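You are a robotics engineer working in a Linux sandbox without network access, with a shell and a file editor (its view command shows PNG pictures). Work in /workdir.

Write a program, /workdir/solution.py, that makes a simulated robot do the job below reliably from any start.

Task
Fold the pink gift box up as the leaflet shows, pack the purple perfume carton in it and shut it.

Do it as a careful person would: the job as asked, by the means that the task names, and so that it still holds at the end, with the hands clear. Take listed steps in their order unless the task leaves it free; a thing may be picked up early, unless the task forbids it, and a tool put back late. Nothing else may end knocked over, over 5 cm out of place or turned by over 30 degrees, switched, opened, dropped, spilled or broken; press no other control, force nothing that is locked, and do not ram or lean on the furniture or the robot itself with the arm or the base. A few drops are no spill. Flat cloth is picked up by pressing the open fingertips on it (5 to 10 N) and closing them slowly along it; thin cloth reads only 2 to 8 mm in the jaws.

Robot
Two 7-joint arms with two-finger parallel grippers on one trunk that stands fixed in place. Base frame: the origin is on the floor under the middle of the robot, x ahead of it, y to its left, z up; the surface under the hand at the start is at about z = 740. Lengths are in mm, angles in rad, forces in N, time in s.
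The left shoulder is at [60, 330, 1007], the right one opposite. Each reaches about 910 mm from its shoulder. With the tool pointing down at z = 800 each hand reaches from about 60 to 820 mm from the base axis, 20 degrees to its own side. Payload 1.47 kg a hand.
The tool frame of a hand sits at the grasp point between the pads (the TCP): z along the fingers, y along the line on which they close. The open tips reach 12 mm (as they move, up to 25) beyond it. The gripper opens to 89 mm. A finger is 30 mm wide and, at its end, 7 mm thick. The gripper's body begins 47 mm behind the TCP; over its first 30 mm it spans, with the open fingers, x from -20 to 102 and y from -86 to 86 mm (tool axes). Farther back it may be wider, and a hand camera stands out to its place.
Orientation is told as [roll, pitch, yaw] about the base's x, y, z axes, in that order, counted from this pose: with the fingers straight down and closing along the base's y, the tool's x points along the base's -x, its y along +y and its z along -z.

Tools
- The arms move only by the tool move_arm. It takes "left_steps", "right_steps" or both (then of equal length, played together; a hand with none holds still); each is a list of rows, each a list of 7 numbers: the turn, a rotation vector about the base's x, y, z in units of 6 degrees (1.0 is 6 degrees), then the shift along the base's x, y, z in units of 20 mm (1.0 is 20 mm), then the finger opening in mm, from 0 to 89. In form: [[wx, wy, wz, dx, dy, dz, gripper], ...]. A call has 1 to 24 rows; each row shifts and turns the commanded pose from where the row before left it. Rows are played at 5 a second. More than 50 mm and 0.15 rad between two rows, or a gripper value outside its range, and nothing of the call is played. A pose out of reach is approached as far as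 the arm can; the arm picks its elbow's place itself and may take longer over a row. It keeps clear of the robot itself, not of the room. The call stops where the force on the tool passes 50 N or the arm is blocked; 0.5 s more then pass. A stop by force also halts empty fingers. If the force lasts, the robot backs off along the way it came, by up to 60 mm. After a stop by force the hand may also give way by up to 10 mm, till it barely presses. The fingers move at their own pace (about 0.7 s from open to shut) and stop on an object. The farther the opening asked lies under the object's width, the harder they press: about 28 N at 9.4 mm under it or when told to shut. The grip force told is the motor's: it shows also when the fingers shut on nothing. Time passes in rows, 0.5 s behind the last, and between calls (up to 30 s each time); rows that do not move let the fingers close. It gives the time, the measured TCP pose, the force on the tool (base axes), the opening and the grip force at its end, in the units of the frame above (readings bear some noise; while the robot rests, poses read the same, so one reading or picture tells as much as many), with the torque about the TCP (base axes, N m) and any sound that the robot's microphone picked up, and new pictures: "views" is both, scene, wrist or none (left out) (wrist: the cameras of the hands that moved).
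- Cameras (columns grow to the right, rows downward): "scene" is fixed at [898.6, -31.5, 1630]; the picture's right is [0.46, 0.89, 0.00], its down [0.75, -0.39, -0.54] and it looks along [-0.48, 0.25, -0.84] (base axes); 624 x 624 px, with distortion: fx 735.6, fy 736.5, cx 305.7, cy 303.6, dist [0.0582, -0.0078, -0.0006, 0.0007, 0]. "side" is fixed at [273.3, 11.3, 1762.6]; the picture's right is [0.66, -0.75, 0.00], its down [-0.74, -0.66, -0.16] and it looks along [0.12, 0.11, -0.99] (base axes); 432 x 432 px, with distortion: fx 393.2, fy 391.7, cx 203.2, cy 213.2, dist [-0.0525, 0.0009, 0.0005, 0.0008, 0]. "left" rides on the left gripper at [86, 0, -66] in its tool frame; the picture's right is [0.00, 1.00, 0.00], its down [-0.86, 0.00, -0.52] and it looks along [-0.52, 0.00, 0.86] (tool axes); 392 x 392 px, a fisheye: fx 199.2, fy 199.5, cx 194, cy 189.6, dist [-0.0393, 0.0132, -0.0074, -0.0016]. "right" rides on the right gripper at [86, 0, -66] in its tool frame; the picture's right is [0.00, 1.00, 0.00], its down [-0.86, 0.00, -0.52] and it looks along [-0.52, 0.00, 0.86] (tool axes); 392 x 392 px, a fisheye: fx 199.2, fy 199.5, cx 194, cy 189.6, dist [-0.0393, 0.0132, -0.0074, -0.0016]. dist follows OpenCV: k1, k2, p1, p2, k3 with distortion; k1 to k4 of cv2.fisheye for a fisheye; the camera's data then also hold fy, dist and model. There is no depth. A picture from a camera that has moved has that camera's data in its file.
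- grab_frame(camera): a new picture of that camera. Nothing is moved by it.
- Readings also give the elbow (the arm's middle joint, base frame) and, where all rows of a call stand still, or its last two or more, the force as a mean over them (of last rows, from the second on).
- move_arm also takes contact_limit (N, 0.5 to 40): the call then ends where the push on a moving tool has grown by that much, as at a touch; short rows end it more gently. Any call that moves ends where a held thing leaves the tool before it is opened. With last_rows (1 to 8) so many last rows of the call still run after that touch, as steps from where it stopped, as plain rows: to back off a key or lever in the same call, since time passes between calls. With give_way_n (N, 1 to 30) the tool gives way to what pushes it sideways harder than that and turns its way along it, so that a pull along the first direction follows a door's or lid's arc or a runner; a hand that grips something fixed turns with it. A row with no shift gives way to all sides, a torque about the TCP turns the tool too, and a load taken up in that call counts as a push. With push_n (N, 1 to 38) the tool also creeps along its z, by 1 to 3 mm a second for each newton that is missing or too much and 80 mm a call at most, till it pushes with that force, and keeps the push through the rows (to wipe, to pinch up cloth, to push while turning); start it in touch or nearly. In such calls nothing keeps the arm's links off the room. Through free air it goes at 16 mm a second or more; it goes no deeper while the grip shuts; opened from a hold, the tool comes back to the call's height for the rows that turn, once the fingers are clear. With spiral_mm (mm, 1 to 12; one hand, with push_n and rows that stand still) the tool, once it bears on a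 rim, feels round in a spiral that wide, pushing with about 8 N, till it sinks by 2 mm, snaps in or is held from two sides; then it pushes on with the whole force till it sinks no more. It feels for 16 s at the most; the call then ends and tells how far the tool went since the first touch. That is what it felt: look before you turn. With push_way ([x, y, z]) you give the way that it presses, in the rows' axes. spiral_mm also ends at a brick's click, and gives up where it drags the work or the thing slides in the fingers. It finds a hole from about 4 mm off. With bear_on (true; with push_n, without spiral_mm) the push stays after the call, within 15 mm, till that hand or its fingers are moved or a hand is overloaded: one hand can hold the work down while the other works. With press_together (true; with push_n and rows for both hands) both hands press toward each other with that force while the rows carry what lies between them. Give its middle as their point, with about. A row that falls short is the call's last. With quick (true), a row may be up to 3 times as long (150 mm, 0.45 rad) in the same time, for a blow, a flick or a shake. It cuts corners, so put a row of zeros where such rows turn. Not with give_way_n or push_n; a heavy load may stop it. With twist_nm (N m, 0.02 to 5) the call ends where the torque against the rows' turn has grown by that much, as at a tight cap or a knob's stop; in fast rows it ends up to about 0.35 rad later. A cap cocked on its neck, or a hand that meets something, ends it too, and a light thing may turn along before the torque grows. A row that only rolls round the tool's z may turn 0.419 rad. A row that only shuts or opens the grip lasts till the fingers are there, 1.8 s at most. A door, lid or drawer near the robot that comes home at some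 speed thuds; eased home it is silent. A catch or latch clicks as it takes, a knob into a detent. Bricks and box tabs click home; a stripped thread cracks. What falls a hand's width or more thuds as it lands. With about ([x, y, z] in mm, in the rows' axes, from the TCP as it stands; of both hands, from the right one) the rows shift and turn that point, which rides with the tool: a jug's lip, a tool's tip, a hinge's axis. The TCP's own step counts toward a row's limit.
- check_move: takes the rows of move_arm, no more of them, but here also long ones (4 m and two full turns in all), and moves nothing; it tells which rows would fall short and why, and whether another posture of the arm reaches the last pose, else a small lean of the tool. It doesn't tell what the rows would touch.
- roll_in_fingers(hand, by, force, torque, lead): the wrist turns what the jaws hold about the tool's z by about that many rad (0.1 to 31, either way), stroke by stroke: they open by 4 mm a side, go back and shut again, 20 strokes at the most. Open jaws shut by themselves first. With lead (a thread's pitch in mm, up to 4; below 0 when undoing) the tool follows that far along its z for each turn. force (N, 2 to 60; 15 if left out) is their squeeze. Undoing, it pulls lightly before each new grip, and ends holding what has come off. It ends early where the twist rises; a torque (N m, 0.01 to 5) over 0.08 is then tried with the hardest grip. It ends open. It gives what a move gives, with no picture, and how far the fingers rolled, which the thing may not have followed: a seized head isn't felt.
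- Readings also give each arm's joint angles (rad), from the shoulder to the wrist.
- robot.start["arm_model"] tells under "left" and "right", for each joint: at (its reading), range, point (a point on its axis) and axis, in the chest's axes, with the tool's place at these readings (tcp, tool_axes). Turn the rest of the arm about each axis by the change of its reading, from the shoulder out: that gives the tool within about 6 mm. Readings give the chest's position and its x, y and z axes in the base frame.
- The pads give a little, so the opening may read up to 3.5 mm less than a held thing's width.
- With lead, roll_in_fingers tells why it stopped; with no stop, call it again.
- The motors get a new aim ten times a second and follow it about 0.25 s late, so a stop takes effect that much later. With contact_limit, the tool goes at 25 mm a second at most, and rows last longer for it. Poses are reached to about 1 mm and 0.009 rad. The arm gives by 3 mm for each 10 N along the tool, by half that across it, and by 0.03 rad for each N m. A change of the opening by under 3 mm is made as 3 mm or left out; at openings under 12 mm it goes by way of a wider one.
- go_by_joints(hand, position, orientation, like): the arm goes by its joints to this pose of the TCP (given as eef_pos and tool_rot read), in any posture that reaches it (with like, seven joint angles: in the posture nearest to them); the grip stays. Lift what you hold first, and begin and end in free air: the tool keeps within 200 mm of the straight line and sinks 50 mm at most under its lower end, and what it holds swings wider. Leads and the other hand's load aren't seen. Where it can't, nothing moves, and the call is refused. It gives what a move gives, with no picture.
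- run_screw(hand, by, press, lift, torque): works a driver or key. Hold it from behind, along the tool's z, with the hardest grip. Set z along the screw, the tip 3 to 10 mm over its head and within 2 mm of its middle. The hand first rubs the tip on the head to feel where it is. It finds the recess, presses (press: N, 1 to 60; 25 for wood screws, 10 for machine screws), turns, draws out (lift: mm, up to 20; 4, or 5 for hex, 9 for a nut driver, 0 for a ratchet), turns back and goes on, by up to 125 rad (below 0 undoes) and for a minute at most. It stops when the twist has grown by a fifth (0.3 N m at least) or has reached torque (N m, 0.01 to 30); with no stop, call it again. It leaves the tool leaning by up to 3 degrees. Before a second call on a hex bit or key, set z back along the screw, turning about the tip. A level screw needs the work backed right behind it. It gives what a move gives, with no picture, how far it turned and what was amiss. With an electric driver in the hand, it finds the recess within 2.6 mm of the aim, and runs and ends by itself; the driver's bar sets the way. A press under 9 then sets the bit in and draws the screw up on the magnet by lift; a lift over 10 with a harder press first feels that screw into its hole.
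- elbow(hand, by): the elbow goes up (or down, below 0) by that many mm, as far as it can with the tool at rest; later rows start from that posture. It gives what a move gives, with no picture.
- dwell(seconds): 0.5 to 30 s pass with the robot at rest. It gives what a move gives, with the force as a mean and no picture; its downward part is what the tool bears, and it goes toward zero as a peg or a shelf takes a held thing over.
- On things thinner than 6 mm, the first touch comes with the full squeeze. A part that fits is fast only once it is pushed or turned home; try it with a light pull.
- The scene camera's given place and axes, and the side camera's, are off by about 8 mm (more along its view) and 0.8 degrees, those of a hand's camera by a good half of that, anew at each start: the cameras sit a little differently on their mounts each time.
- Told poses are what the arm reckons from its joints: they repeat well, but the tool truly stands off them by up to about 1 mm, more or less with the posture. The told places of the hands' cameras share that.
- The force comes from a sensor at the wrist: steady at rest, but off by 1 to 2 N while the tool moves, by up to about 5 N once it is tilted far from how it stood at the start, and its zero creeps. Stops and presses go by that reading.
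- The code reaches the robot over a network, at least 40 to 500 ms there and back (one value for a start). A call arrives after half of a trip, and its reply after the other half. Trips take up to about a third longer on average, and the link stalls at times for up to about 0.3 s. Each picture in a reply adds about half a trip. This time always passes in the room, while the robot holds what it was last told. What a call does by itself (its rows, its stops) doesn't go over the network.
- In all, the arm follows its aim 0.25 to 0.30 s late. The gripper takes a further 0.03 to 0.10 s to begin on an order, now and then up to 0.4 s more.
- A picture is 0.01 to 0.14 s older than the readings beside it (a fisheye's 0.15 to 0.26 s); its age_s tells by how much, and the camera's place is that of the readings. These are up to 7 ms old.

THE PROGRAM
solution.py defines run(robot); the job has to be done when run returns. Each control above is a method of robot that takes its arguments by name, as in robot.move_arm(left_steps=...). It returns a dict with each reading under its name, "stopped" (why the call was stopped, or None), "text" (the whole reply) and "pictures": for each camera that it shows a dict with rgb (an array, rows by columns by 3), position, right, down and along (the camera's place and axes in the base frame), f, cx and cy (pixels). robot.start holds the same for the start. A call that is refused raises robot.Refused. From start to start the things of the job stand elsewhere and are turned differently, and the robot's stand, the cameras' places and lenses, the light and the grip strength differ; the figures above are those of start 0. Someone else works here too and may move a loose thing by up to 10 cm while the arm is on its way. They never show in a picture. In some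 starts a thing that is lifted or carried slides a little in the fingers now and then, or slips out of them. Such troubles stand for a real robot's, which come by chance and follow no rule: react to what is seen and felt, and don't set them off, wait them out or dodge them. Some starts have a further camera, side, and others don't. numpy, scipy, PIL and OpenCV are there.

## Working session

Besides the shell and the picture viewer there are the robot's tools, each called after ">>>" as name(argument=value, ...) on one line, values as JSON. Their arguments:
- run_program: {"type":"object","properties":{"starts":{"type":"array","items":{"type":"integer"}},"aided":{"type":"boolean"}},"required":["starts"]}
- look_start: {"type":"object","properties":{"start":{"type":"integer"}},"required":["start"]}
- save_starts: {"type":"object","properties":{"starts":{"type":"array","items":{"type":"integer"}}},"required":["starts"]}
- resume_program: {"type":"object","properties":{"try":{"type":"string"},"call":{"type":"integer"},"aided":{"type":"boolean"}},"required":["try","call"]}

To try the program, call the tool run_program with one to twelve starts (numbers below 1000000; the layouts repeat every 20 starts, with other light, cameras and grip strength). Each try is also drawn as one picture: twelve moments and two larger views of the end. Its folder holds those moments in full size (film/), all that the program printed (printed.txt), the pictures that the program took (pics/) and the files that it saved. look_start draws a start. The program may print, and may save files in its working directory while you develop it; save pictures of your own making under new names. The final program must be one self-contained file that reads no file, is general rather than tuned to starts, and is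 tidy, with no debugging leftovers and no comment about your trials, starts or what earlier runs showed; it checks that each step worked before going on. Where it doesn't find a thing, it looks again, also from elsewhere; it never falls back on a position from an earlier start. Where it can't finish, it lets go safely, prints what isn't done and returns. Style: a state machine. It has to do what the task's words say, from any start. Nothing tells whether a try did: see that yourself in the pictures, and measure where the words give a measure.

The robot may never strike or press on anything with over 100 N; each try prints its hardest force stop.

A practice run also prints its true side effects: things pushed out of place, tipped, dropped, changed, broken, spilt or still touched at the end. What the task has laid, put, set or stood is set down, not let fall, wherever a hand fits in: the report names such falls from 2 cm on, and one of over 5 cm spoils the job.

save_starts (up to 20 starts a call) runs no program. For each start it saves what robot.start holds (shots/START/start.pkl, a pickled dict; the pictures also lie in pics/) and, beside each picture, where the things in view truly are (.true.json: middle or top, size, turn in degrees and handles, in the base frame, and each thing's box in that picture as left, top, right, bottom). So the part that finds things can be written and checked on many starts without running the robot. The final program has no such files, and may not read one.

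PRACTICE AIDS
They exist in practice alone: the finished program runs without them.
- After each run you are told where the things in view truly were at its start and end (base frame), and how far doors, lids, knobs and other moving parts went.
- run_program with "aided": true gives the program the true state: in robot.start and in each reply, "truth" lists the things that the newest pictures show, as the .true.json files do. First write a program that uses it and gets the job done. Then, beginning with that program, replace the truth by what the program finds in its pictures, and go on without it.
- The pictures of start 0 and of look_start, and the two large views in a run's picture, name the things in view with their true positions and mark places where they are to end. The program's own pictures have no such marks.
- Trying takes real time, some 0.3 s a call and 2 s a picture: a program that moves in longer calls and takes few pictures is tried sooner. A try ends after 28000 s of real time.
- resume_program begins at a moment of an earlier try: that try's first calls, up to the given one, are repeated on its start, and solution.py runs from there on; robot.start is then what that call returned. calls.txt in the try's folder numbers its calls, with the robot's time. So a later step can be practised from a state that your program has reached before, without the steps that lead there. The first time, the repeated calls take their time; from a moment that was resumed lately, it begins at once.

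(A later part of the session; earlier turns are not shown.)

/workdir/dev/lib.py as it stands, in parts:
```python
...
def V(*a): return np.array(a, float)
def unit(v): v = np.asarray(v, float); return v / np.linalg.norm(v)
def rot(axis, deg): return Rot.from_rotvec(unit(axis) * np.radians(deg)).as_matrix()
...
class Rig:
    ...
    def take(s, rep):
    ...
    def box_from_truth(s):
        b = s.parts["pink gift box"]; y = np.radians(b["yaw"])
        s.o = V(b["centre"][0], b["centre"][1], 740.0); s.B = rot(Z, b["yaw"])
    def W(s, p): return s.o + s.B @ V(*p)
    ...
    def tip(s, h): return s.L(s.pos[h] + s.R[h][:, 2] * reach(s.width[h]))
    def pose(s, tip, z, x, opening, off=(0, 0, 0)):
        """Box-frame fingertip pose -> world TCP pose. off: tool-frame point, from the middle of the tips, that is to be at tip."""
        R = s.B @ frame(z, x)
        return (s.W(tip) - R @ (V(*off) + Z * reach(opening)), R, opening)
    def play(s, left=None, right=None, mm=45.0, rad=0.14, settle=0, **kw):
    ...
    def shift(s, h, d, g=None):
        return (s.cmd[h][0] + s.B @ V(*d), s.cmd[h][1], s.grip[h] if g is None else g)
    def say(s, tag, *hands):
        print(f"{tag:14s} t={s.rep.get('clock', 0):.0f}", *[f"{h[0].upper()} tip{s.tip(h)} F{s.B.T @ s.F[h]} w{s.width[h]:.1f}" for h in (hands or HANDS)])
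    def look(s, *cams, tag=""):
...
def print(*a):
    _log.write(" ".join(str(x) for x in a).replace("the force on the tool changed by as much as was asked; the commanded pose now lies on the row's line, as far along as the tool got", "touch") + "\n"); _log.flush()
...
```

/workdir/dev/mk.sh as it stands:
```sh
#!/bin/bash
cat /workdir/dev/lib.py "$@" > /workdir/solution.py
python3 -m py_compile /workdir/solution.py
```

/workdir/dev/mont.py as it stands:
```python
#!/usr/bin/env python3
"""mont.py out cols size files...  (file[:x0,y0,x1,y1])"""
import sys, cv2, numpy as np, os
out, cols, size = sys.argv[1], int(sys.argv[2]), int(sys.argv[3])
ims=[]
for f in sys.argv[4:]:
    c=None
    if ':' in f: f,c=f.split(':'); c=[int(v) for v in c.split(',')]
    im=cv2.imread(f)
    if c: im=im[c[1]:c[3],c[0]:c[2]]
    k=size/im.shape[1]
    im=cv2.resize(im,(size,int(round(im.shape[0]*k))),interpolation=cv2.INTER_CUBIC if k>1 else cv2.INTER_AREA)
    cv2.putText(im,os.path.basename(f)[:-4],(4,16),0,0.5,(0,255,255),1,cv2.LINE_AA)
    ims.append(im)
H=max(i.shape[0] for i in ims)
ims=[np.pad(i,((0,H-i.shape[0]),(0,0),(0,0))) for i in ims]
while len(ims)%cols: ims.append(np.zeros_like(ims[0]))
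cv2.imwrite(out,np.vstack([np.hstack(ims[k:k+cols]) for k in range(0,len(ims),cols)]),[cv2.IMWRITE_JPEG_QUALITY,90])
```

>>> run_program(starts=[0], aided=true)

```text
start 0: the program ran to its end; ended at 58 s after 36 calls; force stops 0; side effects: gift box left side is still touched; picture: runs/004_start0/film.png
truly, at the start (base frame, mm): pink gift box middle [391.0, 222.0, 741.0], turned -70.0 degrees; purple perfume carton middle [378.0, -50.0, 758.0], turned -135.0 degrees; pink gift box inside top [395.0, 223.0, 743.0], turned -70.0 degrees; pink gift box left back ear middle [425.0, 356.0, 741.0], turned to 0.0 degrees (shut 90.0, open 0.0); pink gift box left inner wall middle [328.0, 390.0, 741.0], turned to 0.0 degrees (shut 90.0, open 0.0); pink gift box left lid wing middle [506.0, 373.0, 741.0], turned to 0.0 degrees (shut 90.0, open 0.0); pink gift box left wall top middle [339.0, 362.0, 741.0], turned to 0.0 degrees (shut 90.0, open 0.0); pink gift box right inner wall middle [454.0, 54.0, 741.0], turned to 0.0 degrees (shut 90.0, open 0.0); pink gift box left outer wall middle [349.0, 334.0, 741.0], turned to -0.0 degrees (shut 90.0, open 0.0); pink gift box right wall top middle [444.0, 81.0, 741.0], turned to 0.0 degrees (shut 90.0, open 0.0); pink gift box right outer wall middle [433.0, 109.0, 741.0], turned to -0.0 degrees (shut 90.0, open 0.0); pink gift box right front ear middle [357.0, 88.0, 741.0], turned to -0.0 degrees (shut 90.0, open 0.0); pink gift box right back ear middle [505.0, 143.0, 741.0], turned to 0.0 degrees (shut 90.0, open 0.0); pink gift box left front ear middle [277.0, 300.0, 741.0], turned to -0.0 degrees (shut 90.0, open 0.0); pink gift box lid middle [540.0, 278.0, 741.0], turned to -0.0 degrees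 (shut 90.0, open 0.0); pink gift box back wall middle [467.0, 250.0, 741.0], turned to -0.0 degrees (shut 90.0, open 0.0)
truly, at the end (base frame, mm): pink gift box middle [392.0, 222.0, 742.0], turned -69.0 degrees; purple perfume carton middle [378.0, -50.0, 758.0], turned -135.0 degrees; pink gift box inside top [395.0, 223.0, 743.0], turned -69.0 degrees; pink gift box left outer wall middle [349.0, 334.0, 741.0], turned to -0.0 degrees (shut 90.0, open 0.0); pink gift box left wall top middle [339.0, 362.0, 741.0], turned to 0.1 degrees (shut 90.0, open 0.0); pink gift box left inner wall middle [329.0, 389.0, 742.0], turned to -0.0 degrees (shut 90.0, open 0.0); pink gift box left back ear middle [426.0, 356.0, 742.0], turned to 0.0 degrees (shut 90.0, open 0.0); pink gift box left front ear middle [278.0, 300.0, 742.0], turned to 0.0 degrees (shut 90.0, open 0.0); pink gift box front wall middle [317.0, 193.0, 742.0], turned to 0.0 degrees (shut 90.0, open 0.0); pink gift box back wall middle [467.0, 250.0, 742.0], turned to -0.0 degrees (shut 90.0, open 0.0); pink gift box right outer wall middle [434.0, 109.0, 742.0], turned to -0.0 degrees (shut 90.0, open 0.0); pink gift box right front ear middle [357.0, 88.0, 742.0], turned to -0.0 degrees (shut 90.0, open 0.0); pink gift box right back ear middle [506.0, 143.0, 742.0], turned to -0.0 degrees (shut 90.0, open 0.0); pink gift box right wall top middle [444.0, 81.0, 742.0], turned to -0.0 degrees (shut 90.0, open 0.0); pink gift box left lid wing middle [506.0, 373.0, 742.0], turned to 0.0 degrees (shut 90.0, open 0.0); pink gift box right inner wall middle [455.0, 54.0, 742.0], turned to -0.0 degrees (shut 90.0, open 0.0)
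truly, parts that move: pink gift box left back ear turns from 90 (shut) to 0 (open) degrees: 0 at the start, 0 to 0 on the way, 0 at the end; pink gift box left inner wall turns from 90 (shut) to 0 (open) degrees: 0 at the start, 0 to 0 on the way, -0 at the end; pink gift box left lid wing turns from 90 (shut) to 0 (open) degrees: 0 at the start, 0 to 0 on the way, 0 at the end; pink gift box left wall top turns from 90 (shut) to 0 (open) degrees: 0 at the start, 0 to 0.1 on the way, 0.1 at the end; pink gift box right inner wall turns from 90 (shut) to 0 (open) degrees: 0 at the start, 0 to 0 on the way, -0 at the end; pink gift box left outer wall turns from 90 (shut) to 0 (open) degrees: -0 at the start, -0 to -0 on the way, -0 at the end; pink gift box right wall top turns from 90 (shut) to 0 (open) degrees: 0 at the start, 0 to 0 on the way, -0 at the end; pink gift box right outer wall turns from 90 (shut) to 0 (open) degrees: -0 at the start, -0 to -0 on the way, -0 at the end
```

```bash
/workdir/dev/lg
```

```text
/workdir/runs/004_start0/
near           t=14 L tip[-110.    -0.4    6.3] F[-0.1  0.3  0.5] w69.9 R tip[  20.1 -122.1    9.3] F[0.2 0.  0.1] w0.0
press          t=17 L tip[-110.2    0.7    2.5] F[-4.1 -4.5 19.9] w73.1
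   STOPPED: stopped in row 7 (right hand): touch
touch          t=19 L tip[-110.2    0.7    2.5] F[-4.  -4.4 20. ] w73.1 R tip[  20.4 -122.4   -0.1] F[0.1 0.2 0.3] w0.0
up             t=20 R tip[  20.3 -122.4   -0.1] F[0.3 0.1 0. ] w0.0
   STOPPED: stopped in row 9 (right hand): touch
edge           t=23 L tip[-110.1    0.8    2.5] F[-3.9 -4.2 20. ] w73.1 R tip[  19.6 -110.6    2.7] F[-0.2  1.4  2.6] w0.0
  >   box (array([0., 0., 1.]), -69.0, 0)
lift           t=26 L tip[-110.1    0.8    2.5] F[-3.9 -4.3 19.7] w73.1 R tip[  20.3 -105.6    2.9] F[ 0.  -0.2  0.1] w0.0
  >   box (array([0., 0., 2.]), -69.0, 0)
lift           t=29 L tip[-110.1    0.8    2.5] F[-3.9 -4.2 19.8] w73.1 R tip[ 20.5 -96.7   6.6] F[0.1 0.2 0. ] w0.0
  >   box (array([0., 0., 2.]), -69.0, 0)
lift           t=31 L tip[-110.1    0.9    2.5] F[-3.8 -4.4 19.7] w73.1 R tip[ 20.5 -88.2   9.9] F[-0.1  0.1  0.1] w0.0
  >   box (array([0., 0., 2.]), -69.0, 0)
lift           t=34 L tip[-110.     0.9    2.5] F[-3.7 -4.2 19.8] w73.1 R tip[ 20.2 -79.   12.3] F[ 0.1  0.1 -0.1] w0.0
  >   box (array([0., 0., 2.]), -69.0, 0)
lift           t=37 L tip[-110.     0.9    2.5] F[-3.7 -4.4 19.4] w73.1 R tip[ 20.5 -70.7  15.3] F[ 0.4 -0.   0.2] w0.0
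  >   box (array([0., 0., 2.]), -69.0, 0)
lift           t=40 L tip[-110.     1.     2.5] F[-3.9 -3.9 19.6] w73.1 R tip[ 20.  -61.5  18.7] F[-0.2  0.1  0. ] w0.0
  >   box (array([0., 0., 2.]), -69.0, 0)
lift           t=42 L tip[-110.     1.     2.5] F[-3.8 -4.2 19.8] w73.1 R tip[ 20.2 -53.9  21.4] F[ 0.4 -0.3 -0.1] w0.0
  >   box (array([0., 0., 2.]), -69.0, 0)
lift           t=45 L tip[-110.     1.     2.5] F[-3.5 -4.1 19.5] w73.1 R tip[ 20.2 -44.2  24.3] F[ 0.   0.1 -0.1] w0.0
  >   box (array([0., 0., 2.]), -69.0, 0)
lift           t=48 L tip[-110.     1.     2.5] F[-3.5 -4.1 19.7] w73.1 R tip[ 19.9 -36.2  27.6] F[ 0.  -0.2  0.1] w0.0
  >   box (array([0.3, 0.9, 2. ]), -69.0, 0)
lift           t=50 L tip[-109.9    1.1    2.5] F[-3.5 -4.  19.7] w73.1 R tip[ 20.  -28.   30.4] F[-0.1  0.1  0.1] w0.0
  >   box (array([0.3, 0.9, 2. ]), -69.0, 0)
lift           t=53 L tip[-109.8    1.1    2.5] F[-3.4 -4.  19.6] w73.1 R tip[ 20.5 -19.3  33.6] F[0.  0.1 0.1] w0.0
  >   box (array([0.3, 0.9, 2. ]), -69.0, 0)
lift           t=56 L tip[-109.8    1.1    2.5] F[-3.3 -4.  19.7] w73.1 R tip[ 19.9 -11.2  36.3] F[ 0.2 -0.1 -0.1] w0.0
  >   box (array([0.3, 0.9, 2. ]), -69.0, 0)
  >   box (array([0.3, 0.9, 2. ]), -69.0, 0)
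```

```bash
cd /workdir/dev; cat > e3.py <<'E'

def run(robot):
    g = Rig(robot)
    g.o = V(380, -200, 740); g.B = np.eye(3)
    D = V(0, 0, -1)
    # close-ups of the left fingers by the right camera
    g.jump("left", g.pose((40, 330, 190), D, (1, 0, 0), 14))
    def view(eye, at, up):
        along = unit(V(*at) - V(*eye)); down = -unit(V(*up) - along * np.dot(up, along)); right = np.cross(down, along)
        C = np.column_stack([right, down, along]); Ct = np.column_stack([(0, 1, 0), unit((-0.86, 0, -0.52)), unit((-0.52, 0, 0.86))])
        R = C @ Ct.T
        return (g.W(eye) - R @ V(86, 0, -66), R, 89)
    g.jump("right", view((40, 200, 200), (40, 330, 140), Z))
    g.play(right=view((40, 265, 205), (40, 330, 170), Z), settle=1); g.say("v"); g.look("right")
    g.play(right=view((40, 200, 200), (40, 330, 140), Z))
    g.play(left=g.pose((40, 330, 190), D, (0, 1, 0), 14))
    g.play(right=view((40, 265, 205), (40, 330, 170), Z), settle=1); g.say("v"); g.look("right")
    g.play(right=view((40, 200, 200), (40, 330, 140), Z))
    g.play(left=g.pose((40, 330, 190), D, (0, 1, 0), 60), settle=2);  g.look("right")
    g.play(left=g.pose((40, 500, 250), D, (0, 1, 0), 60))
    g.jump("right", g.pose((60, 0, 120), D, (1, 0, 0), 0))
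    def probe(tag, z, x, op=0):
        g.play(right=g.pose((60, 0, 30), z, x, op))
        g.play(right=g.shift("right", (0, 0, -40)), mm=4, contact_limit=3)
        g.play(right=[g.shift("right", (0, 0, 0))] * 8, push_n=3, push_way=[0, 0, -1])
        Rm = g.R["right"]; print(tag, "up in tool", np.round(Rm.T @ Z, 3).tolist(), "h", round(g.tip("right")[2], 2), g.F["right"], g.width["right"])
        g.play(right=g.shift("right", (0, 0, 25)))
    for a in (0, 5, 10, 20, 30, 40, 50, 60):
        probe(f"rollx{a}", rot(X, a) @ D, X)
    for a in (-5, -10, -20, -30, -45, -60):
        probe(f"pitch{a}", rot(Y, a) @ D, rot(Y, a) @ X)
E
./mk.sh e3.py
```

```text
(no output)
```

>>> run_program(starts=[0])

```text
start 0: the program ran to its end; ended at 143 s after 71 calls; force stops 0; side effects: none; picture: runs/005_start0/film.png
truly, at the start (base frame, mm): pink gift box middle [391.0, 222.0, 741.0], turned -70.0 degrees; purple perfume carton middle [378.0, -50.0, 758.0], turned -135.0 degrees; pink gift box inside top [395.0, 223.0, 743.0], turned -70.0 degrees; pink gift box left back ear middle [425.0, 356.0, 741.0], turned to 0.0 degrees (shut 90.0, open 0.0); pink gift box left inner wall middle [328.0, 390.0, 741.0], turned to 0.0 degrees (shut 90.0, open 0.0); pink gift box left lid wing middle [506.0, 373.0, 741.0], turned to 0.0 degrees (shut 90.0, open 0.0); pink gift box left wall top middle [339.0, 362.0, 741.0], turned to 0.0 degrees (shut 90.0, open 0.0); pink gift box right inner wall middle [454.0, 54.0, 741.0], turned to 0.0 degrees (shut 90.0, open 0.0); pink gift box left outer wall middle [349.0, 334.0, 741.0], turned to -0.0 degrees (shut 90.0, open 0.0); pink gift box right wall top middle [444.0, 81.0, 741.0], turned to 0.0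 degrees (shut 90.0, open 0.0); pink gift box right outer wall middle [433.0, 109.0, 741.0], turned to -0.0 degrees (shut 90.0, open 0.0); pink gift box right front ear middle [357.0, 88.0, 741.0], turned to -0.0 degrees (shut 90.0, open 0.0); pink gift box right back ear middle [505.0, 143.0, 741.0], turned to 0.0 degrees (shut 90.0, open 0.0); pink gift box left front ear middle [277.0, 300.0, 741.0], turned to -0.0 degrees (shut 90.0, open 0.0); pink gift box lid middle [540.0, 278.0, 741.0], turned to -0.0 degrees (shut 90.0, open 0.0); pink gift box back wall middle [467.0, 250.0, 741.0], turned to -0.0 degrees (shut 90.0, open 0.0)
truly, at the end (base frame, mm): pink gift box middle [391.0, 222.0, 741.0], turned -70.0 degrees; purple perfume carton middle [378.0, -50.0, 758.0], turned -135.0 degrees; pink gift box inside top [395.0, 223.0, 743.0], turned -70.0 degrees; pink gift box right inner wall middle [454.0, 54.0, 741.0], turned to 0.0 degrees (shut 90.0, open 0.0); pink gift box left back ear middle [425.0, 356.0, 741.0], turned to 0.0 degrees (shut 90.0, open 0.0); pink gift box back wall middle [467.0, 250.0, 741.0], turned to -0.0 degrees (shut 90.0, open 0.0); pink gift box left outer wall middle [349.0, 334.0, 741.0], turned to -0.0 degrees (shut 90.0, open 0.0); pink gift box right wall top middle [444.0, 81.0, 741.0], turned to 0.0 degrees (shut 90.0, open 0.0); pink gift box left wall top middle [339.0, 362.0, 741.0], turned to 0.0 degrees (shut 90.0, open 0.0); pink gift box left lid wing middle [506.0, 373.0, 741.0], turned to 0.0 degrees (shut 90.0, open 0.0); pink gift box lid middle [540.0, 278.0, 741.0], turned to -0.0 degrees (shut 90.0, open 0.0); pink gift box right front ear middle [357.0, 88.0, 741.0], turned to -0.0 degrees (shut 90.0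, open 0.0); pink gift box left inner wall middle [328.0, 390.0, 741.0], turned to 0.0 degrees (shut 90.0, open 0.0); pink gift box left front ear middle [277.0, 300.0, 741.0], turned to -0.0 degrees (shut 90.0, open 0.0); pink gift box front wall middle [316.0, 194.0, 741.0], turned to 0.0 degrees (shut 90.0, open 0.0); pink gift box right outer wall middle [433.0, 109.0, 741.0], turned to -0.0 degrees (shut 90.0, open 0.0)
truly, parts that move: pink gift box left back ear turns from 90 (shut) to 0 (open) degrees: 0 at the start, 0 to 0 on the way, 0 at the end; pink gift box left inner wall turns from 90 (shut) to 0 (open) degrees: 0 at the start, 0 to 0 on the way, 0 at the end; pink gift box left lid wing turns from 90 (shut) to 0 (open) degrees: 0 at the start, 0 to 0 on the way, 0 at the end; pink gift box left wall top turns from 90 (shut) to 0 (open) degrees: 0 at the start, 0 to 0 on the way, 0 at the end; pink gift box right inner wall turns from 90 (shut) to 0 (open) degrees: 0 at the start, 0 to 0 on the way, 0 at the end; pink gift box left outer wall turns from 90 (shut) to 0 (open) degrees: -0 at the start, -0 to -0 on the way, -0 at the end; pink gift box right wall top turns from 90 (shut) to 0 (open) degrees: 0 at the start, 0 to 0 on the way, 0 at the end; pink gift box right outer wall turns from 90 (shut) to 0 (open) degrees: -0 at the start, -0 to -0 on the way, -0 at the end
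```

```bash
cd /workdir/dev; ./lg | grep -v STOPPED; P=$(ls -d /workdir/runs/*/ | tail -1)pics; ./mont.py ../pics/m.jpg 3 520 $(ls $P/*right.png | tail -3)
```

```text
/workdir/runs/005_start0/
v              t=10 L tip[ 40.  330.1 190.4] F[0.  0.3 0.2] w13.6 R tip[ 39.6 347.5 123.2] F[0.5 0.2 0. ] w88.7
  >   box None
v              t=17 L tip[ 40.2 329.5 190.2] F[0.  0.3 0.3] w13.6 R tip[ 40.1 347.6 123.3] F[0.6 0.  0.3] w88.7
  >   box None
  >   box None
rollx0 up in tool [0.0, -0.002, -1.0] h 0.04 [-0.7 -0.4  2.8] 0.0
rollx5 up in tool [0.002, -0.085, -0.996] h 0.23 [-0.9 -0.2  2.8] 0.0
rollx10 up in tool [-0.002, -0.173, -0.985] h 0.91 [-1.3 -0.5  2.9] 0.0
rollx20 up in tool [0.0, -0.344, -0.939] h 1.53 [-0.8  0.   3.1] 0.0
rollx30 up in tool [0.005, -0.502, -0.865] h 2.33 [-0.4 -0.5  3.1] 0.0
rollx40 up in tool [0.017, -0.596, -0.803] h 14.65 [0.  0.2 0.2] 0.0
rollx50 up in tool [0.028, -0.612, -0.79] h 9.25 [ 0.4 -0.2  0.1] 0.0
rollx60 up in tool [0.042, -0.653, -0.756] h 19.18 [0.4 0.  0. ] 0.0
pitch-5 up in tool [0.084, -0.005, -0.996] h 1.13 [-0.7 -0.5  2.9] 0.0
pitch-10 up in tool [0.179, 0.005, -0.984] h 2.74 [-0.6 -0.8  3.1] 0.0
pitch-20 up in tool [0.339, 0.003, -0.941] h 5.09 [-1.  -0.8  3.8] 0.0
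pitch-30 up in tool [0.499, -0.006, -0.867] h 7.39 [-0.9 -0.5  3.4] 0.0
pitch-45 up in tool [0.707, 0.004, -0.707] h 10.77 [-0.8 -0.9  2.8] 0.0
pitch-60 up in tool [0.869, -0.002, -0.494] h 12.96 [-0.6 -0.7  3.5] 0.0
```

View /workdir/pics/m.jpg

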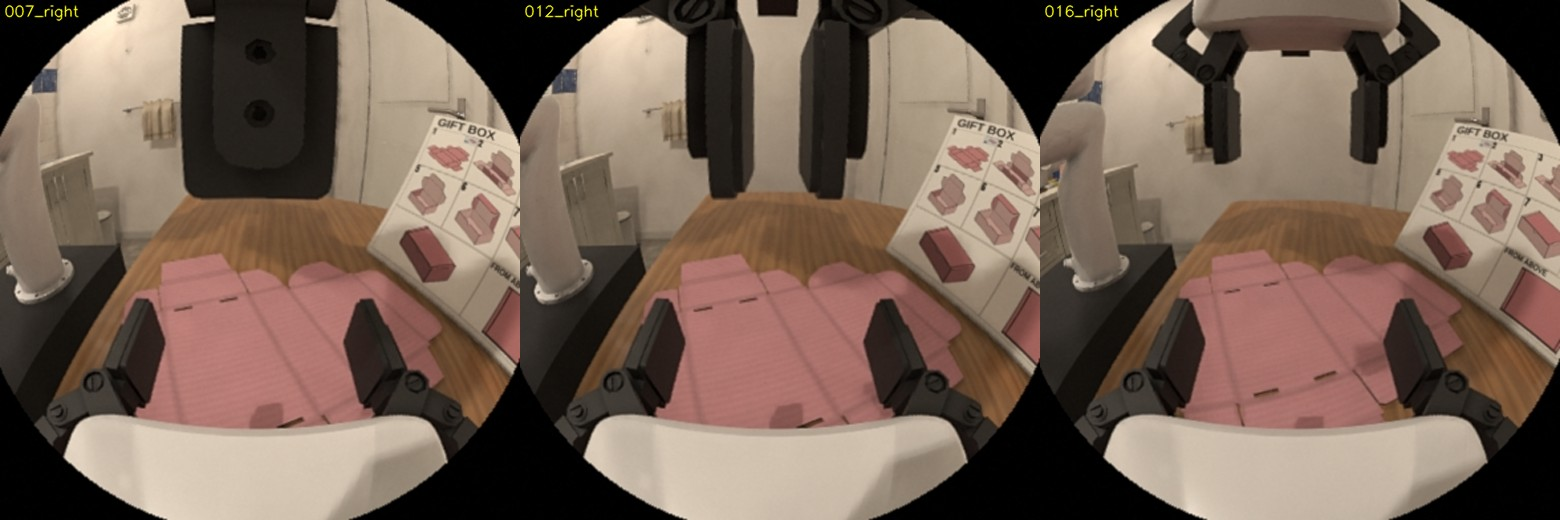

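```bash
cd /workdir/dev; cat > e2.py <<'E'

def run(robot):
    g = Rig(robot)
    g.box_from_truth()
    D = V(0, 0, -1)
    g.jump("left", g.pose((-110, 0, 120), D, (-1, 0, 0), 70))
    g.jump("right", g.pose((25, -130, 120), D, (0, -1, 0), 0))
    g.play(left=g.pose((-110, 0, 6), D, (-1, 0, 0), 70), right=g.pose((25, -130, 10), D, (0, -1, 0), 0), settle=1); g.say("near")
    g.bear("left", 25); g.say("press", "left")
    g.play(right=g.shift("right", (0, 0, -15)), mm=2, contact_limit=2); g.say("touch")
    g.play(right=g.shift("right", (0, 0, 0.3)), settle=1); g.say("up", "right")
    g.play(right=g.shift("right", (0, 15, 0)), mm=1.5, contact_limit=3); g.say("edge")
    g.look("right")
    p0 = g.tip("right"); r = -54 - (p0[1] + 15) - 1.0
    print("r", r)
    for a in (0, 2, 4, 7, 10, 15, 20, 25, 30, 35, 40, 50, 60):
        t = np.radians(a)
        g.play(right=g.pose((25, -54 - r * np.cos(t) - 15, 0.3 + r * np.sin(t)), D, (0, -1, 0), 0), settle=2); g.say(f"arc{a}", "right"); g.look("right")
    g.play(right=g.shift("right", (0, -60, 0)), settle=2); g.look("right", "scene")
    g.take(robot.dwell(seconds=10)); g.look("right")
E
./mk.sh e2.py
```

```text
(no output)
```

>>> run_program(starts=[0], aided=true)

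```text
start 0: the program ran to its end; ended at 66 s after 41 calls; force stops 0; side effects: gift box left side is still touched; picture: runs/006_start0/film.png
truly, at the start (base frame, mm): pink gift box middle [391.0, 222.0, 741.0], turned -70.0 degrees; purple perfume carton middle [378.0, -50.0, 758.0], turned -135.0 degrees; pink gift box inside top [395.0, 223.0, 743.0], turned -70.0 degrees; pink gift box left back ear middle [425.0, 356.0, 741.0], turned to 0.0 degrees (shut 90.0, open 0.0); pink gift box left inner wall middle [328.0, 390.0, 741.0], turned to 0.0 degrees (shut 90.0, open 0.0); pink gift box left lid wing middle [506.0, 373.0, 741.0], turned to 0.0 degrees (shut 90.0, open 0.0); pink gift box left wall top middle [339.0, 362.0, 741.0], turned to 0.0 degrees (shut 90.0, open 0.0); pink gift box right inner wall middle [454.0, 54.0, 741.0], turned to 0.0 degrees (shut 90.0, open 0.0); pink gift box left outer wall middle [349.0, 334.0, 741.0], turned to -0.0 degrees (shut 90.0, open 0.0); pink gift box right wall top middle [444.0, 81.0, 741.0], turned to 0.0 degrees (shut 90.0, open 0.0); pink gift box right outer wall middle [433.0, 109.0, 741.0], turned to -0.0 degrees (shut 90.0, open 0.0); pink gift box right front ear middle [357.0, 88.0, 741.0], turned to -0.0 degrees (shut 90.0, open 0.0); pink gift box right back ear middle [505.0, 143.0, 741.0], turned to 0.0 degrees (shut 90.0, open 0.0); pink gift box left front ear middle [277.0, 300.0, 741.0], turned to -0.0 degrees (shut 90.0, open 0.0); pink gift box lid middle [540.0, 278.0, 741.0], turned to -0.0 degrees (shut 90.0, open 0.0); pink gift box back wall middle [467.0, 250.0, 741.0], turned to -0.0 degrees (shut 90.0, open 0.0)
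truly, at the end (base frame, mm): pink gift box middle [393.0, 222.0, 742.0], turned -69.0 degrees; purple perfume carton middle [378.0, -50.0, 758.0], turned -135.0 degrees; pink gift box inside top [396.0, 223.0, 743.0], turned -69.0 degrees; pink gift box left outer wall middle [350.0, 334.0, 741.0], turned to -0.0 degrees (shut 90.0, open 0.0); pink gift box left wall top middle [340.0, 362.0, 741.0], turned to 0.1 degrees (shut 90.0, open 0.0); pink gift box left inner wall middle [329.0, 389.0, 742.0], turned to -0.0 degrees (shut 90.0, open 0.0); pink gift box left back ear middle [426.0, 356.0, 742.0], turned to 0.2 degrees (shut 90.0, open 0.0); pink gift box left front ear middle [278.0, 300.0, 742.0], turned to 0.1 degrees (shut 90.0, open 0.0); pink gift box front wall middle [318.0, 193.0, 742.0], turned to 0.9 degrees (shut 90.0, open 0.0); pink gift box back wall middle [468.0, 250.0, 742.0], turned to -0.0 degrees (shut 90.0, open 0.0); pink gift box right front ear middle [359.0, 88.0, 742.0], turned to -0.0 degrees (shut 90.0, open 0.0); pink gift box left lid wing middle [507.0, 373.0, 742.0], turned to 0.2 degrees (shut 90.0, open 0.0); pink gift box lid middle [542.0, 278.0, 742.0], turned to -0.0 degrees (shut 90.0, open 0.0); pink gift box right outer wall middle [435.0, 109.0, 742.0], turned to -0.0 degrees (shut 90.0, open 0.0); pink gift box right wall top middle [446.0, 81.0, 742.0], turned to -0.0 degrees (shut 90.0, open 0.0); pink gift box right inner wall middle [456.0, 54.0, 742.0], turned to -0.0 degrees (shut 90.0, open 0.0)
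truly, parts that move: pink gift box left back ear turns from 90 (shut) to 0 (open) degrees: 0 at the start, 0 to 0.2 on the way, 0.2 at the end; pink gift box left inner wall turns from 90 (shut) to 0 (open) degrees: 0 at the start, 0 to 0 on the way, -0 at the end; pink gift box left lid wing turns from 90 (shut) to 0 (open) degrees: 0 at the start, 0 to 0.2 on the way, 0.2 at the end; pink gift box left wall top turns from 90 (shut) to 0 (open) degrees: 0 at the start, 0 to 0.1 on the way, 0.1 at the end; pink gift box right inner wall turns from 90 (shut) to 0 (open) degrees: 0 at the start, 0 to 0 on the way, -0 at the end; pink gift box left outer wall turns from 90 (shut) to 0 (open) degrees: -0 at the start, -0 to 0.2 on the way, -0 at the end; pink gift box right wall top turns from 90 (shut) to 0 (open) degrees: 0 at the start, 0 to 0 on the way, -0 at the end; pink gift box right outer wall turns from 90 (shut) to 0 (open) degrees: -0 at the start, -0 to -0 on the way, -0 at the end
```

```bash
/workdir/dev/lg
```

```text
/workdir/runs/006_start0/
near           t=11 L tip[-110.2   -0.5    5.6] F[-0.3  0.1  0.1] w69.9 R tip[  24.9 -130.3    9.6] F[-0.3  0.3  0.2] w0.0
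press          t=14 L tip[-110.     1.     2.3] F[-5.5 -4.8 25. ] w73.9
   STOPPED: stopped in row 8 (right hand): touch
touch          t=16 L tip[-110.     1.1    2.3] F[-5.2 -4.9 25. ] w73.9 R tip[  25.2 -131.1    0. ] F[0.2 0.  0.2] w0.0
up             t=18 R tip[  25.  -130.9    0.1] F[0.1 0.1 0.3] w0.0
   STOPPED: stopped in row 9 (right hand): touch
edge           t=20 L tip[-109.9    1.1    2.3] F[-5.  -4.8 25.1] w73.9 R tip[  25.4 -121.     0.6] F[ 0.   0.  -0.2] w0.0
  >   box (array([0., 0., 2.]), -69.0, 0)
r 50.95633647646548
arc0           t=23 R tip[  24.9 -120.8    0.1] F[ 0.3 -2.3  0.7] w0.0
  >   box (array([0., 0., 2.]), -69.0, 0)
arc2           t=25 R tip[  24.7 -120.4    1.3] F[ 1.  -1.9 -0.5] w0.0
  >  FW=1 box (array([0.3, 0.9, 2. ]), -69.0, 0)
arc4           t=27 R tip[  24.2 -120.     3.5] F[-0.1 -1.5  0.1] w0.0
  >  FW=1 box (array([0.3, 0.9, 2. ]), -69.0, 0)
arc7           t=30 R tip[  24.6 -119.8    6.3] F[-0.2  0.2  0.1] w0.0
  >  FW=1 box (array([0.3, 0.9, 2. ]), -69.0, 0)
arc10          t=32 R tip[  24.9 -119.     8.7] F[ 0.   0.  -0.1] w0.0
  >  FW=1 box (array([0.3, 0.9, 2. ]), -69.0, 0)
arc15          t=34 R tip[  24.7 -117.9   13. ] F[ 0.3 -0.  -0.1] w0.0
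  >  FW=1 box (array([0.3, 0.9, 2. ]), -69.0, 0)
arc20          t=36 R tip[  25.3 -117.1   17.6] F[-0.2 -0.2  0. ] w0.0
  >  FW=1 box (array([0.3, 0.9, 2. ]), -69.0, 0)
arc25          t=39 R tip[  24.9 -115.4   21.6] F[ 0.2  0.2 -0.1] w0.0
  >  FW=1 box (array([0.3, 0.9, 2. ]), -69.0, 0)
arc30          t=41 R tip[  24.5 -113.2   24.8] F[-0.1  0.   0. ] w0.0
  >  FW=1 box (array([0.3, 0.9, 2. ]), -69.0, 0)
arc35          t=43 R tip[  24.8 -110.6   28.8] F[-0.  -0.1 -0.3] w0.0
  >  FW=1 box (array([0.3, 0.9, 2. ]), -69.0, 0)
arc40          t=46 R tip[  24.9 -107.9   32.2] F[-0.2  0.1  0.2] w0.0
  >  FW=1 box (array([0.3, 0.9, 2. ]), -69.0, 0)
arc50          t=48 R tip[  25.2 -101.6   38.8] F[ 0.2  0.  -0.2] w0.0
  >  FW=1 box (array([0.3, 0.9, 2. ]), -69.0, 0)
arc60          t=50 R tip[ 24.5 -94.6  44.4] F[0.2 0.  0. ] w0.0
  >  FW=1 box (array([0.3, 0.9, 2. ]), -69.0, 0)
  >  FW=1 box (array([0.3, 0.9, 2. ]), -69.0, 0)
  >  FW=1 box (array([0.7, 1.9, 2. ]), -69.0, 0)
```

```bash
cd /workdir/dev; cat > e2.py <<'E'

def run(robot):
    g = Rig(robot)
    g.box_from_truth()
    D = V(0, 0, -1)
    zl = rot(Y, -30) @ D
    g.jump("left", g.pose((-25, 25, 120), zl, (0, 1, 0), 0))
    g.jump("right", g.pose((-25, -130, 120), D, (0, -1, 0), 0))
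    g.play(left=g.pose((-25, 25, 8), zl, (0, 1, 0), 0), right=g.pose((-25, -130, 10), D, (0, -1, 0), 0), settle=1); g.say("near")
    g.bear("left", 25, push_way=[0, 0, -1]); g.say("press", "left")
    g.play(right=g.shift("right", (0, 0, -15)), mm=2, contact_limit=2); g.say("touch")
    g.play(right=g.shift("right", (0, 0, 0.3)), settle=1); g.say("up", "right")
    g.play(right=g.shift("right", (0, 15, 0)), mm=1.5, contact_limit=3); g.say("edge")
    g.look("right")
    p0 = g.tip("right"); r = -54 - (p0[1] + 15) - 1.5
    print("r", r)
    for a in (0, 2, 4, 7, 10, 15, 20, 25, 30, 35, 40, 50):
        t = np.radians(a)
        g.play(right=g.pose((-25, -54 - r * np.cos(t) - 15, 0.3 + r * np.sin(t)), D, (0, -1, 0), 0), settle=2); g.say(f"arc{a}", "right"); g.look("right")
    g.play(right=g.shift("right", (0, -60, 0)), settle=2); g.look("right", "scene")
    g.take(robot.dwell(seconds=10)); g.look("right")
E
./mk.sh e2.py
```

```text
(no output)
```

>>> run_program(starts=[0], aided=true)

```text
start 0: the program ran to its end; ended at 65 s after 39 calls; force stops 0; side effects: gift box is still touched; picture: runs/007_start0/film.png
truly, at the start (base frame, mm): pink gift box middle [391.0, 222.0, 741.0], turned -70.0 degrees; purple perfume carton middle [378.0, -50.0, 758.0], turned -135.0 degrees; pink gift box inside top [395.0, 223.0, 743.0], turned -70.0 degrees; pink gift box left back ear middle [425.0, 356.0, 741.0], turned to 0.0 degrees (shut 90.0, open 0.0); pink gift box left inner wall middle [328.0, 390.0, 741.0], turned to 0.0 degrees (shut 90.0, open 0.0); pink gift box left lid wing middle [506.0, 373.0, 741.0], turned to 0.0 degrees (shut 90.0, open 0.0); pink gift box left wall top middle [339.0, 362.0, 741.0], turned to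 0.0 degrees (shut 90.0, open 0.0); pink gift box right inner wall middle [454.0, 54.0, 741.0], turned to 0.0 degrees (shut 90.0, open 0.0); pink gift box left outer wall middle [349.0, 334.0, 741.0], turned to -0.0 degrees (shut 90.0, open 0.0); pink gift box right wall top middle [444.0, 81.0, 741.0], turned to 0.0 degrees (shut 90.0, open 0.0); pink gift box right outer wall middle [433.0, 109.0, 741.0], turned to -0.0 degrees (shut 90.0, open 0.0); pink gift box right front ear middle [357.0, 88.0, 741.0], turned to -0.0 degrees (shut 90.0, open 0.0); pink gift box right back ear middle [505.0, 143.0, 741.0], turned to 0.0 degrees (shut 90.0, open 0.0); pink gift box left front ear middle [277.0, 300.0, 741.0], turned to -0.0 degrees (shut 90.0, open 0.0); pink gift box lid middle [540.0, 278.0, 741.0], turned to -0.0 degrees (shut 90.0, open 0.0); pink gift box back wall middle [467.0, 250.0, 741.0], turned to -0.0 degrees (shut 90.0, open 0.0)
truly, at the end (base frame, mm): pink gift box middle [392.0, 222.0, 741.0], turned -70.0 degrees; purple perfume carton middle [378.0, -50.0, 758.0], turned -135.0 degrees; pink gift box inside top [396.0, 223.0, 743.0], turned -70.0 degrees; pink gift box back wall middle [468.0, 250.0, 741.0], turned to 0.0 degrees (shut 90.0, open 0.0); pink gift box left outer wall middle [350.0, 334.0, 742.0], turned to 0.0 degrees (shut 90.0, open 0.0); pink gift box left back ear middle [427.0, 356.0, 742.0], turned to 0.0 degrees (shut 90.0, open 0.0); pink gift box front wall middle [317.0, 194.0, 742.0], turned to 0.0 degrees (shut 90.0, open 0.0); pink gift box left wall top middle [340.0, 362.0, 742.0], turned to -0.0 degrees (shut 90.0, open 0.0); pink gift box left front ear middle [278.0, 300.0, 742.0], turned to 0.0 degrees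 (shut 90.0, open 0.0); pink gift box lid middle [542.0, 277.0, 741.0], turned to -0.0 degrees (shut 90.0, open 0.0); pink gift box left inner wall middle [330.0, 390.0, 742.0], turned to -0.0 degrees (shut 90.0, open 0.0); pink gift box left lid wing middle [507.0, 372.0, 741.0], turned to 0.0 degrees (shut 90.0, open 0.0); pink gift box right outer wall middle [434.0, 109.0, 741.0], turned to 0.0 degrees (shut 90.0, open 0.0); pink gift box right back ear middle [506.0, 143.0, 742.0], turned to 0.0 degrees (shut 90.0, open 0.0); pink gift box right front ear middle [357.0, 88.0, 742.0], turned to 0.0 degrees (shut 90.0, open 0.0); pink gift box right wall top middle [444.0, 81.0, 742.0], turned to -0.0 degrees (shut 90.0, open 0.0)
truly, parts that move: pink gift box left back ear turns from 90 (shut) to 0 (open) degrees: 0 at the start, 0 to 0 on the way, 0 at the end; pink gift box left inner wall turns from 90 (shut) to 0 (open) degrees: 0 at the start, 0 to 0 on the way, -0 at the end; pink gift box left lid wing turns from 90 (shut) to 0 (open) degrees: 0 at the start, 0 to 0 on the way, 0 at the end; pink gift box left wall top turns from 90 (shut) to 0 (open) degrees: 0 at the start, 0 to 0 on the way, -0 at the end; pink gift box right inner wall turns from 90 (shut) to 0 (open) degrees: 0 at the start, 0 to 0 on the way, 0 at the end; pink gift box left outer wall turns from 90 (shut) to 0 (open) degrees: -0 at the start, -0 to -0 on the way, 0 at the end; pink gift box right wall top turns from 90 (shut) to 0 (open) degrees: 0 at the start, 0 to 0 on the way, -0 at the end; pink gift box right outer wall turns from 90 (shut) to 0 (open) degrees: -0 at the start, -0 to -0 on the way, 0 at the end
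```

```bash
/workdir/dev/lg
```

```text
/workdir/runs/007_start0/
near           t=13 L tip[-25.1  25.    8. ] F[-0.5 -0.   0. ] w0.0 R tip[ -24.8 -129.9    9.9] F[ 0.3  0.1 -0.2] w0.0
press          t=16 L tip[-25.2  25.4   3.4] F[-4.3 -8.8 26.9] w0.0
   STOPPED: stopped in row 8 (right hand): touch
touch          t=18 L tip[-25.2  25.5   3.4] F[-3.9 -7.6 24.2] w0.0 R tip[ -25.1 -130.6   -0.1] F[-0.1  0.1  0.2] w0.0
up             t=20 R tip[ -25.1 -130.5    0. ] F[0.2 0.  0. ] w0.0
   STOPPED: stopped in row 6 (right hand): touch
edge           t=22 L tip[-25.1  25.6   3.4] F[-3.8 -7.3 23.9] w0.0 R tip[ -24.7 -124.7    0.2] F[ 0.2 -0.1  0. ] w0.0
  >   box (array([0., 0., 1.]), -70.0, 0)
r 54.1607349148119
arc0           t=24 R tip[ -25.1 -122.7    0.2] F[-0.4  0.1  0.1] w0.0
  >   box (array([0., 0., 1.]), -70.0, 0)
arc2           t=26 R tip[ -25.  -123.5    1.9] F[ 0.3  0.1 -0.1] w0.0
  >   box (array([0.3, 0.9, 1. ]), -70.0, 0)
arc4           t=29 R tip[ -25.6 -122.9    4.3] F[ 0.3 -0.1  0.1] w0.0
  >   box (array([0.3, 0.9, 1. ]), -70.0, 0)
arc7           t=31 R tip[ -24.9 -122.8    6.6] F[ 0.   0.  -0.2] w0.0
  >   box (array([0.3, 0.9, 1. ]), -70.0, 0)
arc10          t=33 R tip[ -25.4 -122.5    9.8] F[ 0.2  0.2 -0.2] w0.0
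  >   box (array([0.3, 0.9, 1. ]), -70.0, 0)
arc15          t=36 R tip[ -25.  -121.5   14.4] F[0.2 0.  0. ] w0.0
  >   box (array([0.3, 0.9, 1. ]), -70.0, 0)
arc20          t=38 R tip[ -24.8 -120.4   18.8] F[-0.1  0.  -0.1] w0.0
  >   box (array([0.3, 0.9, 1. ]), -70.0, 0)
arc25          t=40 R tip[ -25.  -118.4   23.2] F[ 0.2 -0.1  0. ] w0.0
  >   box (array([0.3, 0.9, 1. ]), -70.0, 0)
arc30          t=42 R tip[ -25.4 -116.    27.6] F[-0.1 -0.1  0. ] w0.0
  >   box (array([0.3, 0.9, 1. ]), -70.0, 0)
arc35          t=45 R tip[ -25.2 -113.3   31.3] F[0.2 0.2 0. ] w0.0
  >   box (array([0.3, 0.9, 1. ]), -70.0, 0)
arc40          t=47 R tip[ -25.1 -110.8   35.2] F[0.  0.  0.2] w0.0
  >   box (array([0.3, 0.9, 1. ]), -70.0, 0)
arc50          t=49 R tip[ -24.8 -104.    41.8] F[-0.  -0.1 -0.4] w0.0
  >   box (array([0.3, 0.9, 1. ]), -70.0, 0)
  >   box (array([0.3, 0.9, 1. ]), -70.0, 0)
  >   box (array([0.3, 0.9, 1. ]), -70.0, 0)
```

```bash
cd /workdir/dev; cat > e2.py <<'E'

def run(robot):
    g = Rig(robot)
    D = V(0, 0, -1)
    g.o = V(391, 222, 740); g.B = rot(Z, -69.7)
    g.play(right=g.pose((-25, -123, 0.6), D, (0, -1, 0), 0), settle=1); g.say("pre")
    g.play(right=[g.shift("right", (0, 0, 0))] * 8, push_n=6, push_way=list(g.B[:, 1])); g.say("edge")
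    g.look("right")
    a = 0
    for b in (3, 6, 10, 15, 20, 25, 30, 35, 40, 50):
        t = np.radians((a + b) / 2); step = np.radians(b - a) * 52 * V(0, np.sin(t), np.cos(t)); a = b
        g.play(right=[g.shift("right", step * k / 4) for k in (1, 2, 3, 4, 4, 4)], push_n=6, push_way=list(g.B @ V(0, np.cos(t), -np.sin(t)))); g.say(f"arc{a}", "right"); g.look("right")
    g.play(right=g.shift("right", (0, -60, 0)), settle=2); g.look("right", "scene")
    g.take(robot.dwell(seconds=10)); g.look("right")
E
./mk.sh e2.py; head -8 ../runs/007_start0/calls.txt
```

```text
1 4.1 s go_by_joints
2 5.9 s move_arm
3 8.7 s go_by_joints
4 11.3 s move_arm
5 13.1 s move_arm
6 15.7 s move_arm
7 18.1 s move_arm
8 19.6 s move_arm
```

>>> resume_program(try="007_start0", call=6, aided=true)

```text
start 0: the program ran to its end; ended at 65 s after 28 calls; force stops 0; side effects: gift box is still touched; picture: runs/008_start0/film.png
truly, at the start (base frame, mm): pink gift box middle [391.0, 222.0, 741.0], turned -70.0 degrees; purple perfume carton middle [378.0, -50.0, 758.0], turned -135.0 degrees; pink gift box inside top [395.0, 223.0, 743.0], turned -70.0 degrees; pink gift box left back ear middle [425.0, 356.0, 741.0], turned to 0.0 degrees (shut 90.0, open 0.0); pink gift box left inner wall middle [328.0, 390.0, 741.0], turned to 0.0 degrees (shut 90.0, open 0.0); pink gift box left lid wing middle [506.0, 373.0, 741.0], turned to 0.0 degrees (shut 90.0, open 0.0); pink gift box left wall top middle [339.0, 362.0, 741.0], turned to 0.0 degrees (shut 90.0, open 0.0); pink gift box right inner wall middle [454.0, 54.0, 741.0], turned to 0.0 degrees (shut 90.0, open 0.0); pink gift box left outer wall middle [349.0, 334.0, 741.0], turned to -0.0 degrees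 (shut 90.0, open 0.0); pink gift box right wall top middle [444.0, 81.0, 741.0], turned to 0.0 degrees (shut 90.0, open 0.0); pink gift box right outer wall middle [433.0, 109.0, 741.0], turned to -0.0 degrees (shut 90.0, open 0.0); pink gift box right front ear middle [357.0, 88.0, 741.0], turned to -0.0 degrees (shut 90.0, open 0.0); pink gift box right back ear middle [505.0, 143.0, 741.0], turned to 0.0 degrees (shut 90.0, open 0.0); pink gift box left front ear middle [277.0, 300.0, 741.0], turned to -0.0 degrees (shut 90.0, open 0.0); pink gift box lid middle [540.0, 278.0, 741.0], turned to -0.0 degrees (shut 90.0, open 0.0); pink gift box back wall middle [467.0, 250.0, 741.0], turned to -0.0 degrees (shut 90.0, open 0.0)
truly, at the end (base frame, mm): pink gift box middle [396.0, 223.0, 741.0], turned -69.0 degrees; purple perfume carton middle [378.0, -50.0, 758.0], turned -135.0 degrees; pink gift box inside top [400.0, 224.0, 743.0], turned -69.0 degrees; pink gift box front wall middle [321.0, 195.0, 742.0], turned to 0.8 degrees (shut 90.0, open 0.0); pink gift box back wall middle [471.0, 251.0, 742.0], turned to 0.0 degrees (shut 90.0, open 0.0); pink gift box left outer wall middle [354.0, 335.0, 742.0], turned to 0.0 degrees (shut 90.0, open 0.0); pink gift box left front ear middle [282.0, 301.0, 742.0], turned to 0.0 degrees (shut 90.0, open 0.0); pink gift box left back ear middle [430.0, 357.0, 742.0], turned to 0.1 degrees (shut 90.0, open 0.0); pink gift box left wall top middle [343.0, 363.0, 742.0], turned to -0.0 degrees (shut 90.0, open 0.0); pink gift box lid middle [545.0, 279.0, 742.0], turned to -0.0 degrees (shut 90.0, open 0.0); pink gift box left inner wall middle [333.0, 391.0, 742.0], turned to -0.0 degrees (shut 90.0, open 0.0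); pink gift box right front ear middle [361.0, 89.0, 742.0], turned to 0.0 degrees (shut 90.0, open 0.0); pink gift box left lid wing middle [511.0, 374.0, 742.0], turned to 0.0 degrees (shut 90.0, open 0.0); pink gift box right outer wall middle [438.0, 110.0, 742.0], turned to 0.0 degrees (shut 90.0, open 0.0); pink gift box right back ear middle [510.0, 144.0, 742.0], turned to 0.0 degrees (shut 90.0, open 0.0); pink gift box right wall top middle [448.0, 82.0, 742.0], turned to -0.0 degrees (shut 90.0, open 0.0)
truly, parts that move: pink gift box left back ear turns from 90 (shut) to 0 (open) degrees: 0 at the start, 0 to 0.1 on the way, 0.1 at the end; pink gift box left inner wall turns from 90 (shut) to 0 (open) degrees: 0 at the start, 0 to 0 on the way, -0 at the end; pink gift box left lid wing turns from 90 (shut) to 0 (open) degrees: 0 at the start, 0 to 0 on the way, 0 at the end; pink gift box left wall top turns from 90 (shut) to 0 (open) degrees: 0 at the start, 0 to 0 on the way, -0 at the end; pink gift box right inner wall turns from 90 (shut) to 0 (open) degrees: 0 at the start, 0 to 0 on the way, 0 at the end; pink gift box left outer wall turns from 90 (shut) to 0 (open) degrees: -0 at the start, -0 to -0 on the way, 0 at the end; pink gift box right wall top turns from 90 (shut) to 0 (open) degrees: 0 at the start, 0 to 0 on the way, -0 at the end; pink gift box right outer wall turns from 90 (shut) to 0 (open) degrees: -0 at the start, -0 to -0 on the way, 0 at the end
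```

```bash
/workdir/dev/lg
```

```text
/workdir/runs/008_start0/
pre            t=17 L tip[-24.8  25.6   3.5] F[-4.  -7.9 24.5] w0.0 R tip[ -25.5 -122.8    0.3] F[-0.2  0.2  0. ] w0.0
edge           t=20 L tip[-25.1  27.    3.5] F[-5.1 -4.2 24. ] w0.0 R tip[ -25.8 -119.5    0.1] F[ 1.3 -6.1  2.7] w0.0
  >   box (array([0.7, 1.9, 1. ]), -69.0, 0)
arc3           t=23 R tip[ -25.5 -119.     1.4] F[-0.2 -4.8  0.1] w0.0
  >  FW=1 box (array([1. , 2.8, 1. ]), -69.0, 0)
arc6           t=25 R tip[ -25.2 -117.6    3.4] F[ 0.3 -5.1 -0.7] w0.0
  >  FW=3 box (array([0.4, 4.1, 1. ]), -69.0, 0)
arc10          t=28 R tip[ -25.2 -117.2    6.5] F[ 0.5 -6.6 -0.7] w0.0
  >  FW=1 box (array([0.4, 4.1, 1. ]), -69.0, 0)
arc15          t=31 R tip[-24.4 -96.3  10.5] F[ 0.2 -0.1 -0.4] w0.0
  >  FW=1 box (array([0.4, 4.1, 1. ]), -69.0, 0)
arc20          t=34 R tip[-24.7 -80.8  10.4] F[0.  0.1 0.2] w0.0
  >  FW=1 box (array([0.4, 4.1, 1. ]), -69.0, 0)
arc25          t=37 R tip[-25.  -65.1   8.8] F[ 0.2 -0.1  0. ] w0.0
  >  FW=1 box (array([0.4, 4.1, 1. ]), -69.0, 0)
arc30          t=40 R tip[-25.4 -49.5   4.9] F[ 0.4  0.1 -0.4] w0.0
  >  FW=1 box (array([0.4, 4.1, 1. ]), -69.0, 0)
arc35          t=43 R tip[-26.4 -44.2   5.7] F[ 2.5 -6.3  1.4] w0.0
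  >  FW=1 box (array([0.4, 4.1, 1. ]), -69.0, 0)
arc40          t=46 R tip[-26.1 -43.8   6.3] F[ 3.  -7.7 -0.9] w0.0
  >  FW=1 box (array([0.4, 4.1, 1. ]), -69.0, 0)
arc50          t=49 R tip[-26.  -41.2   8.7] F[  3.  -12.1  -1.6] w0.0
  >  FW=1 box (array([0.8, 5. , 1. ]), -69.0, 0)
   OFF right 8.9 0.022 right joints allow a turn about the tool's z of: [5.934, -1.222]
  >  FW=1 box (array([0.8, 5. , 1. ]), -69.0, 0)
  >  FW=1 box (array([0.8, 5. , 1. ]), -69.0, 0)
```

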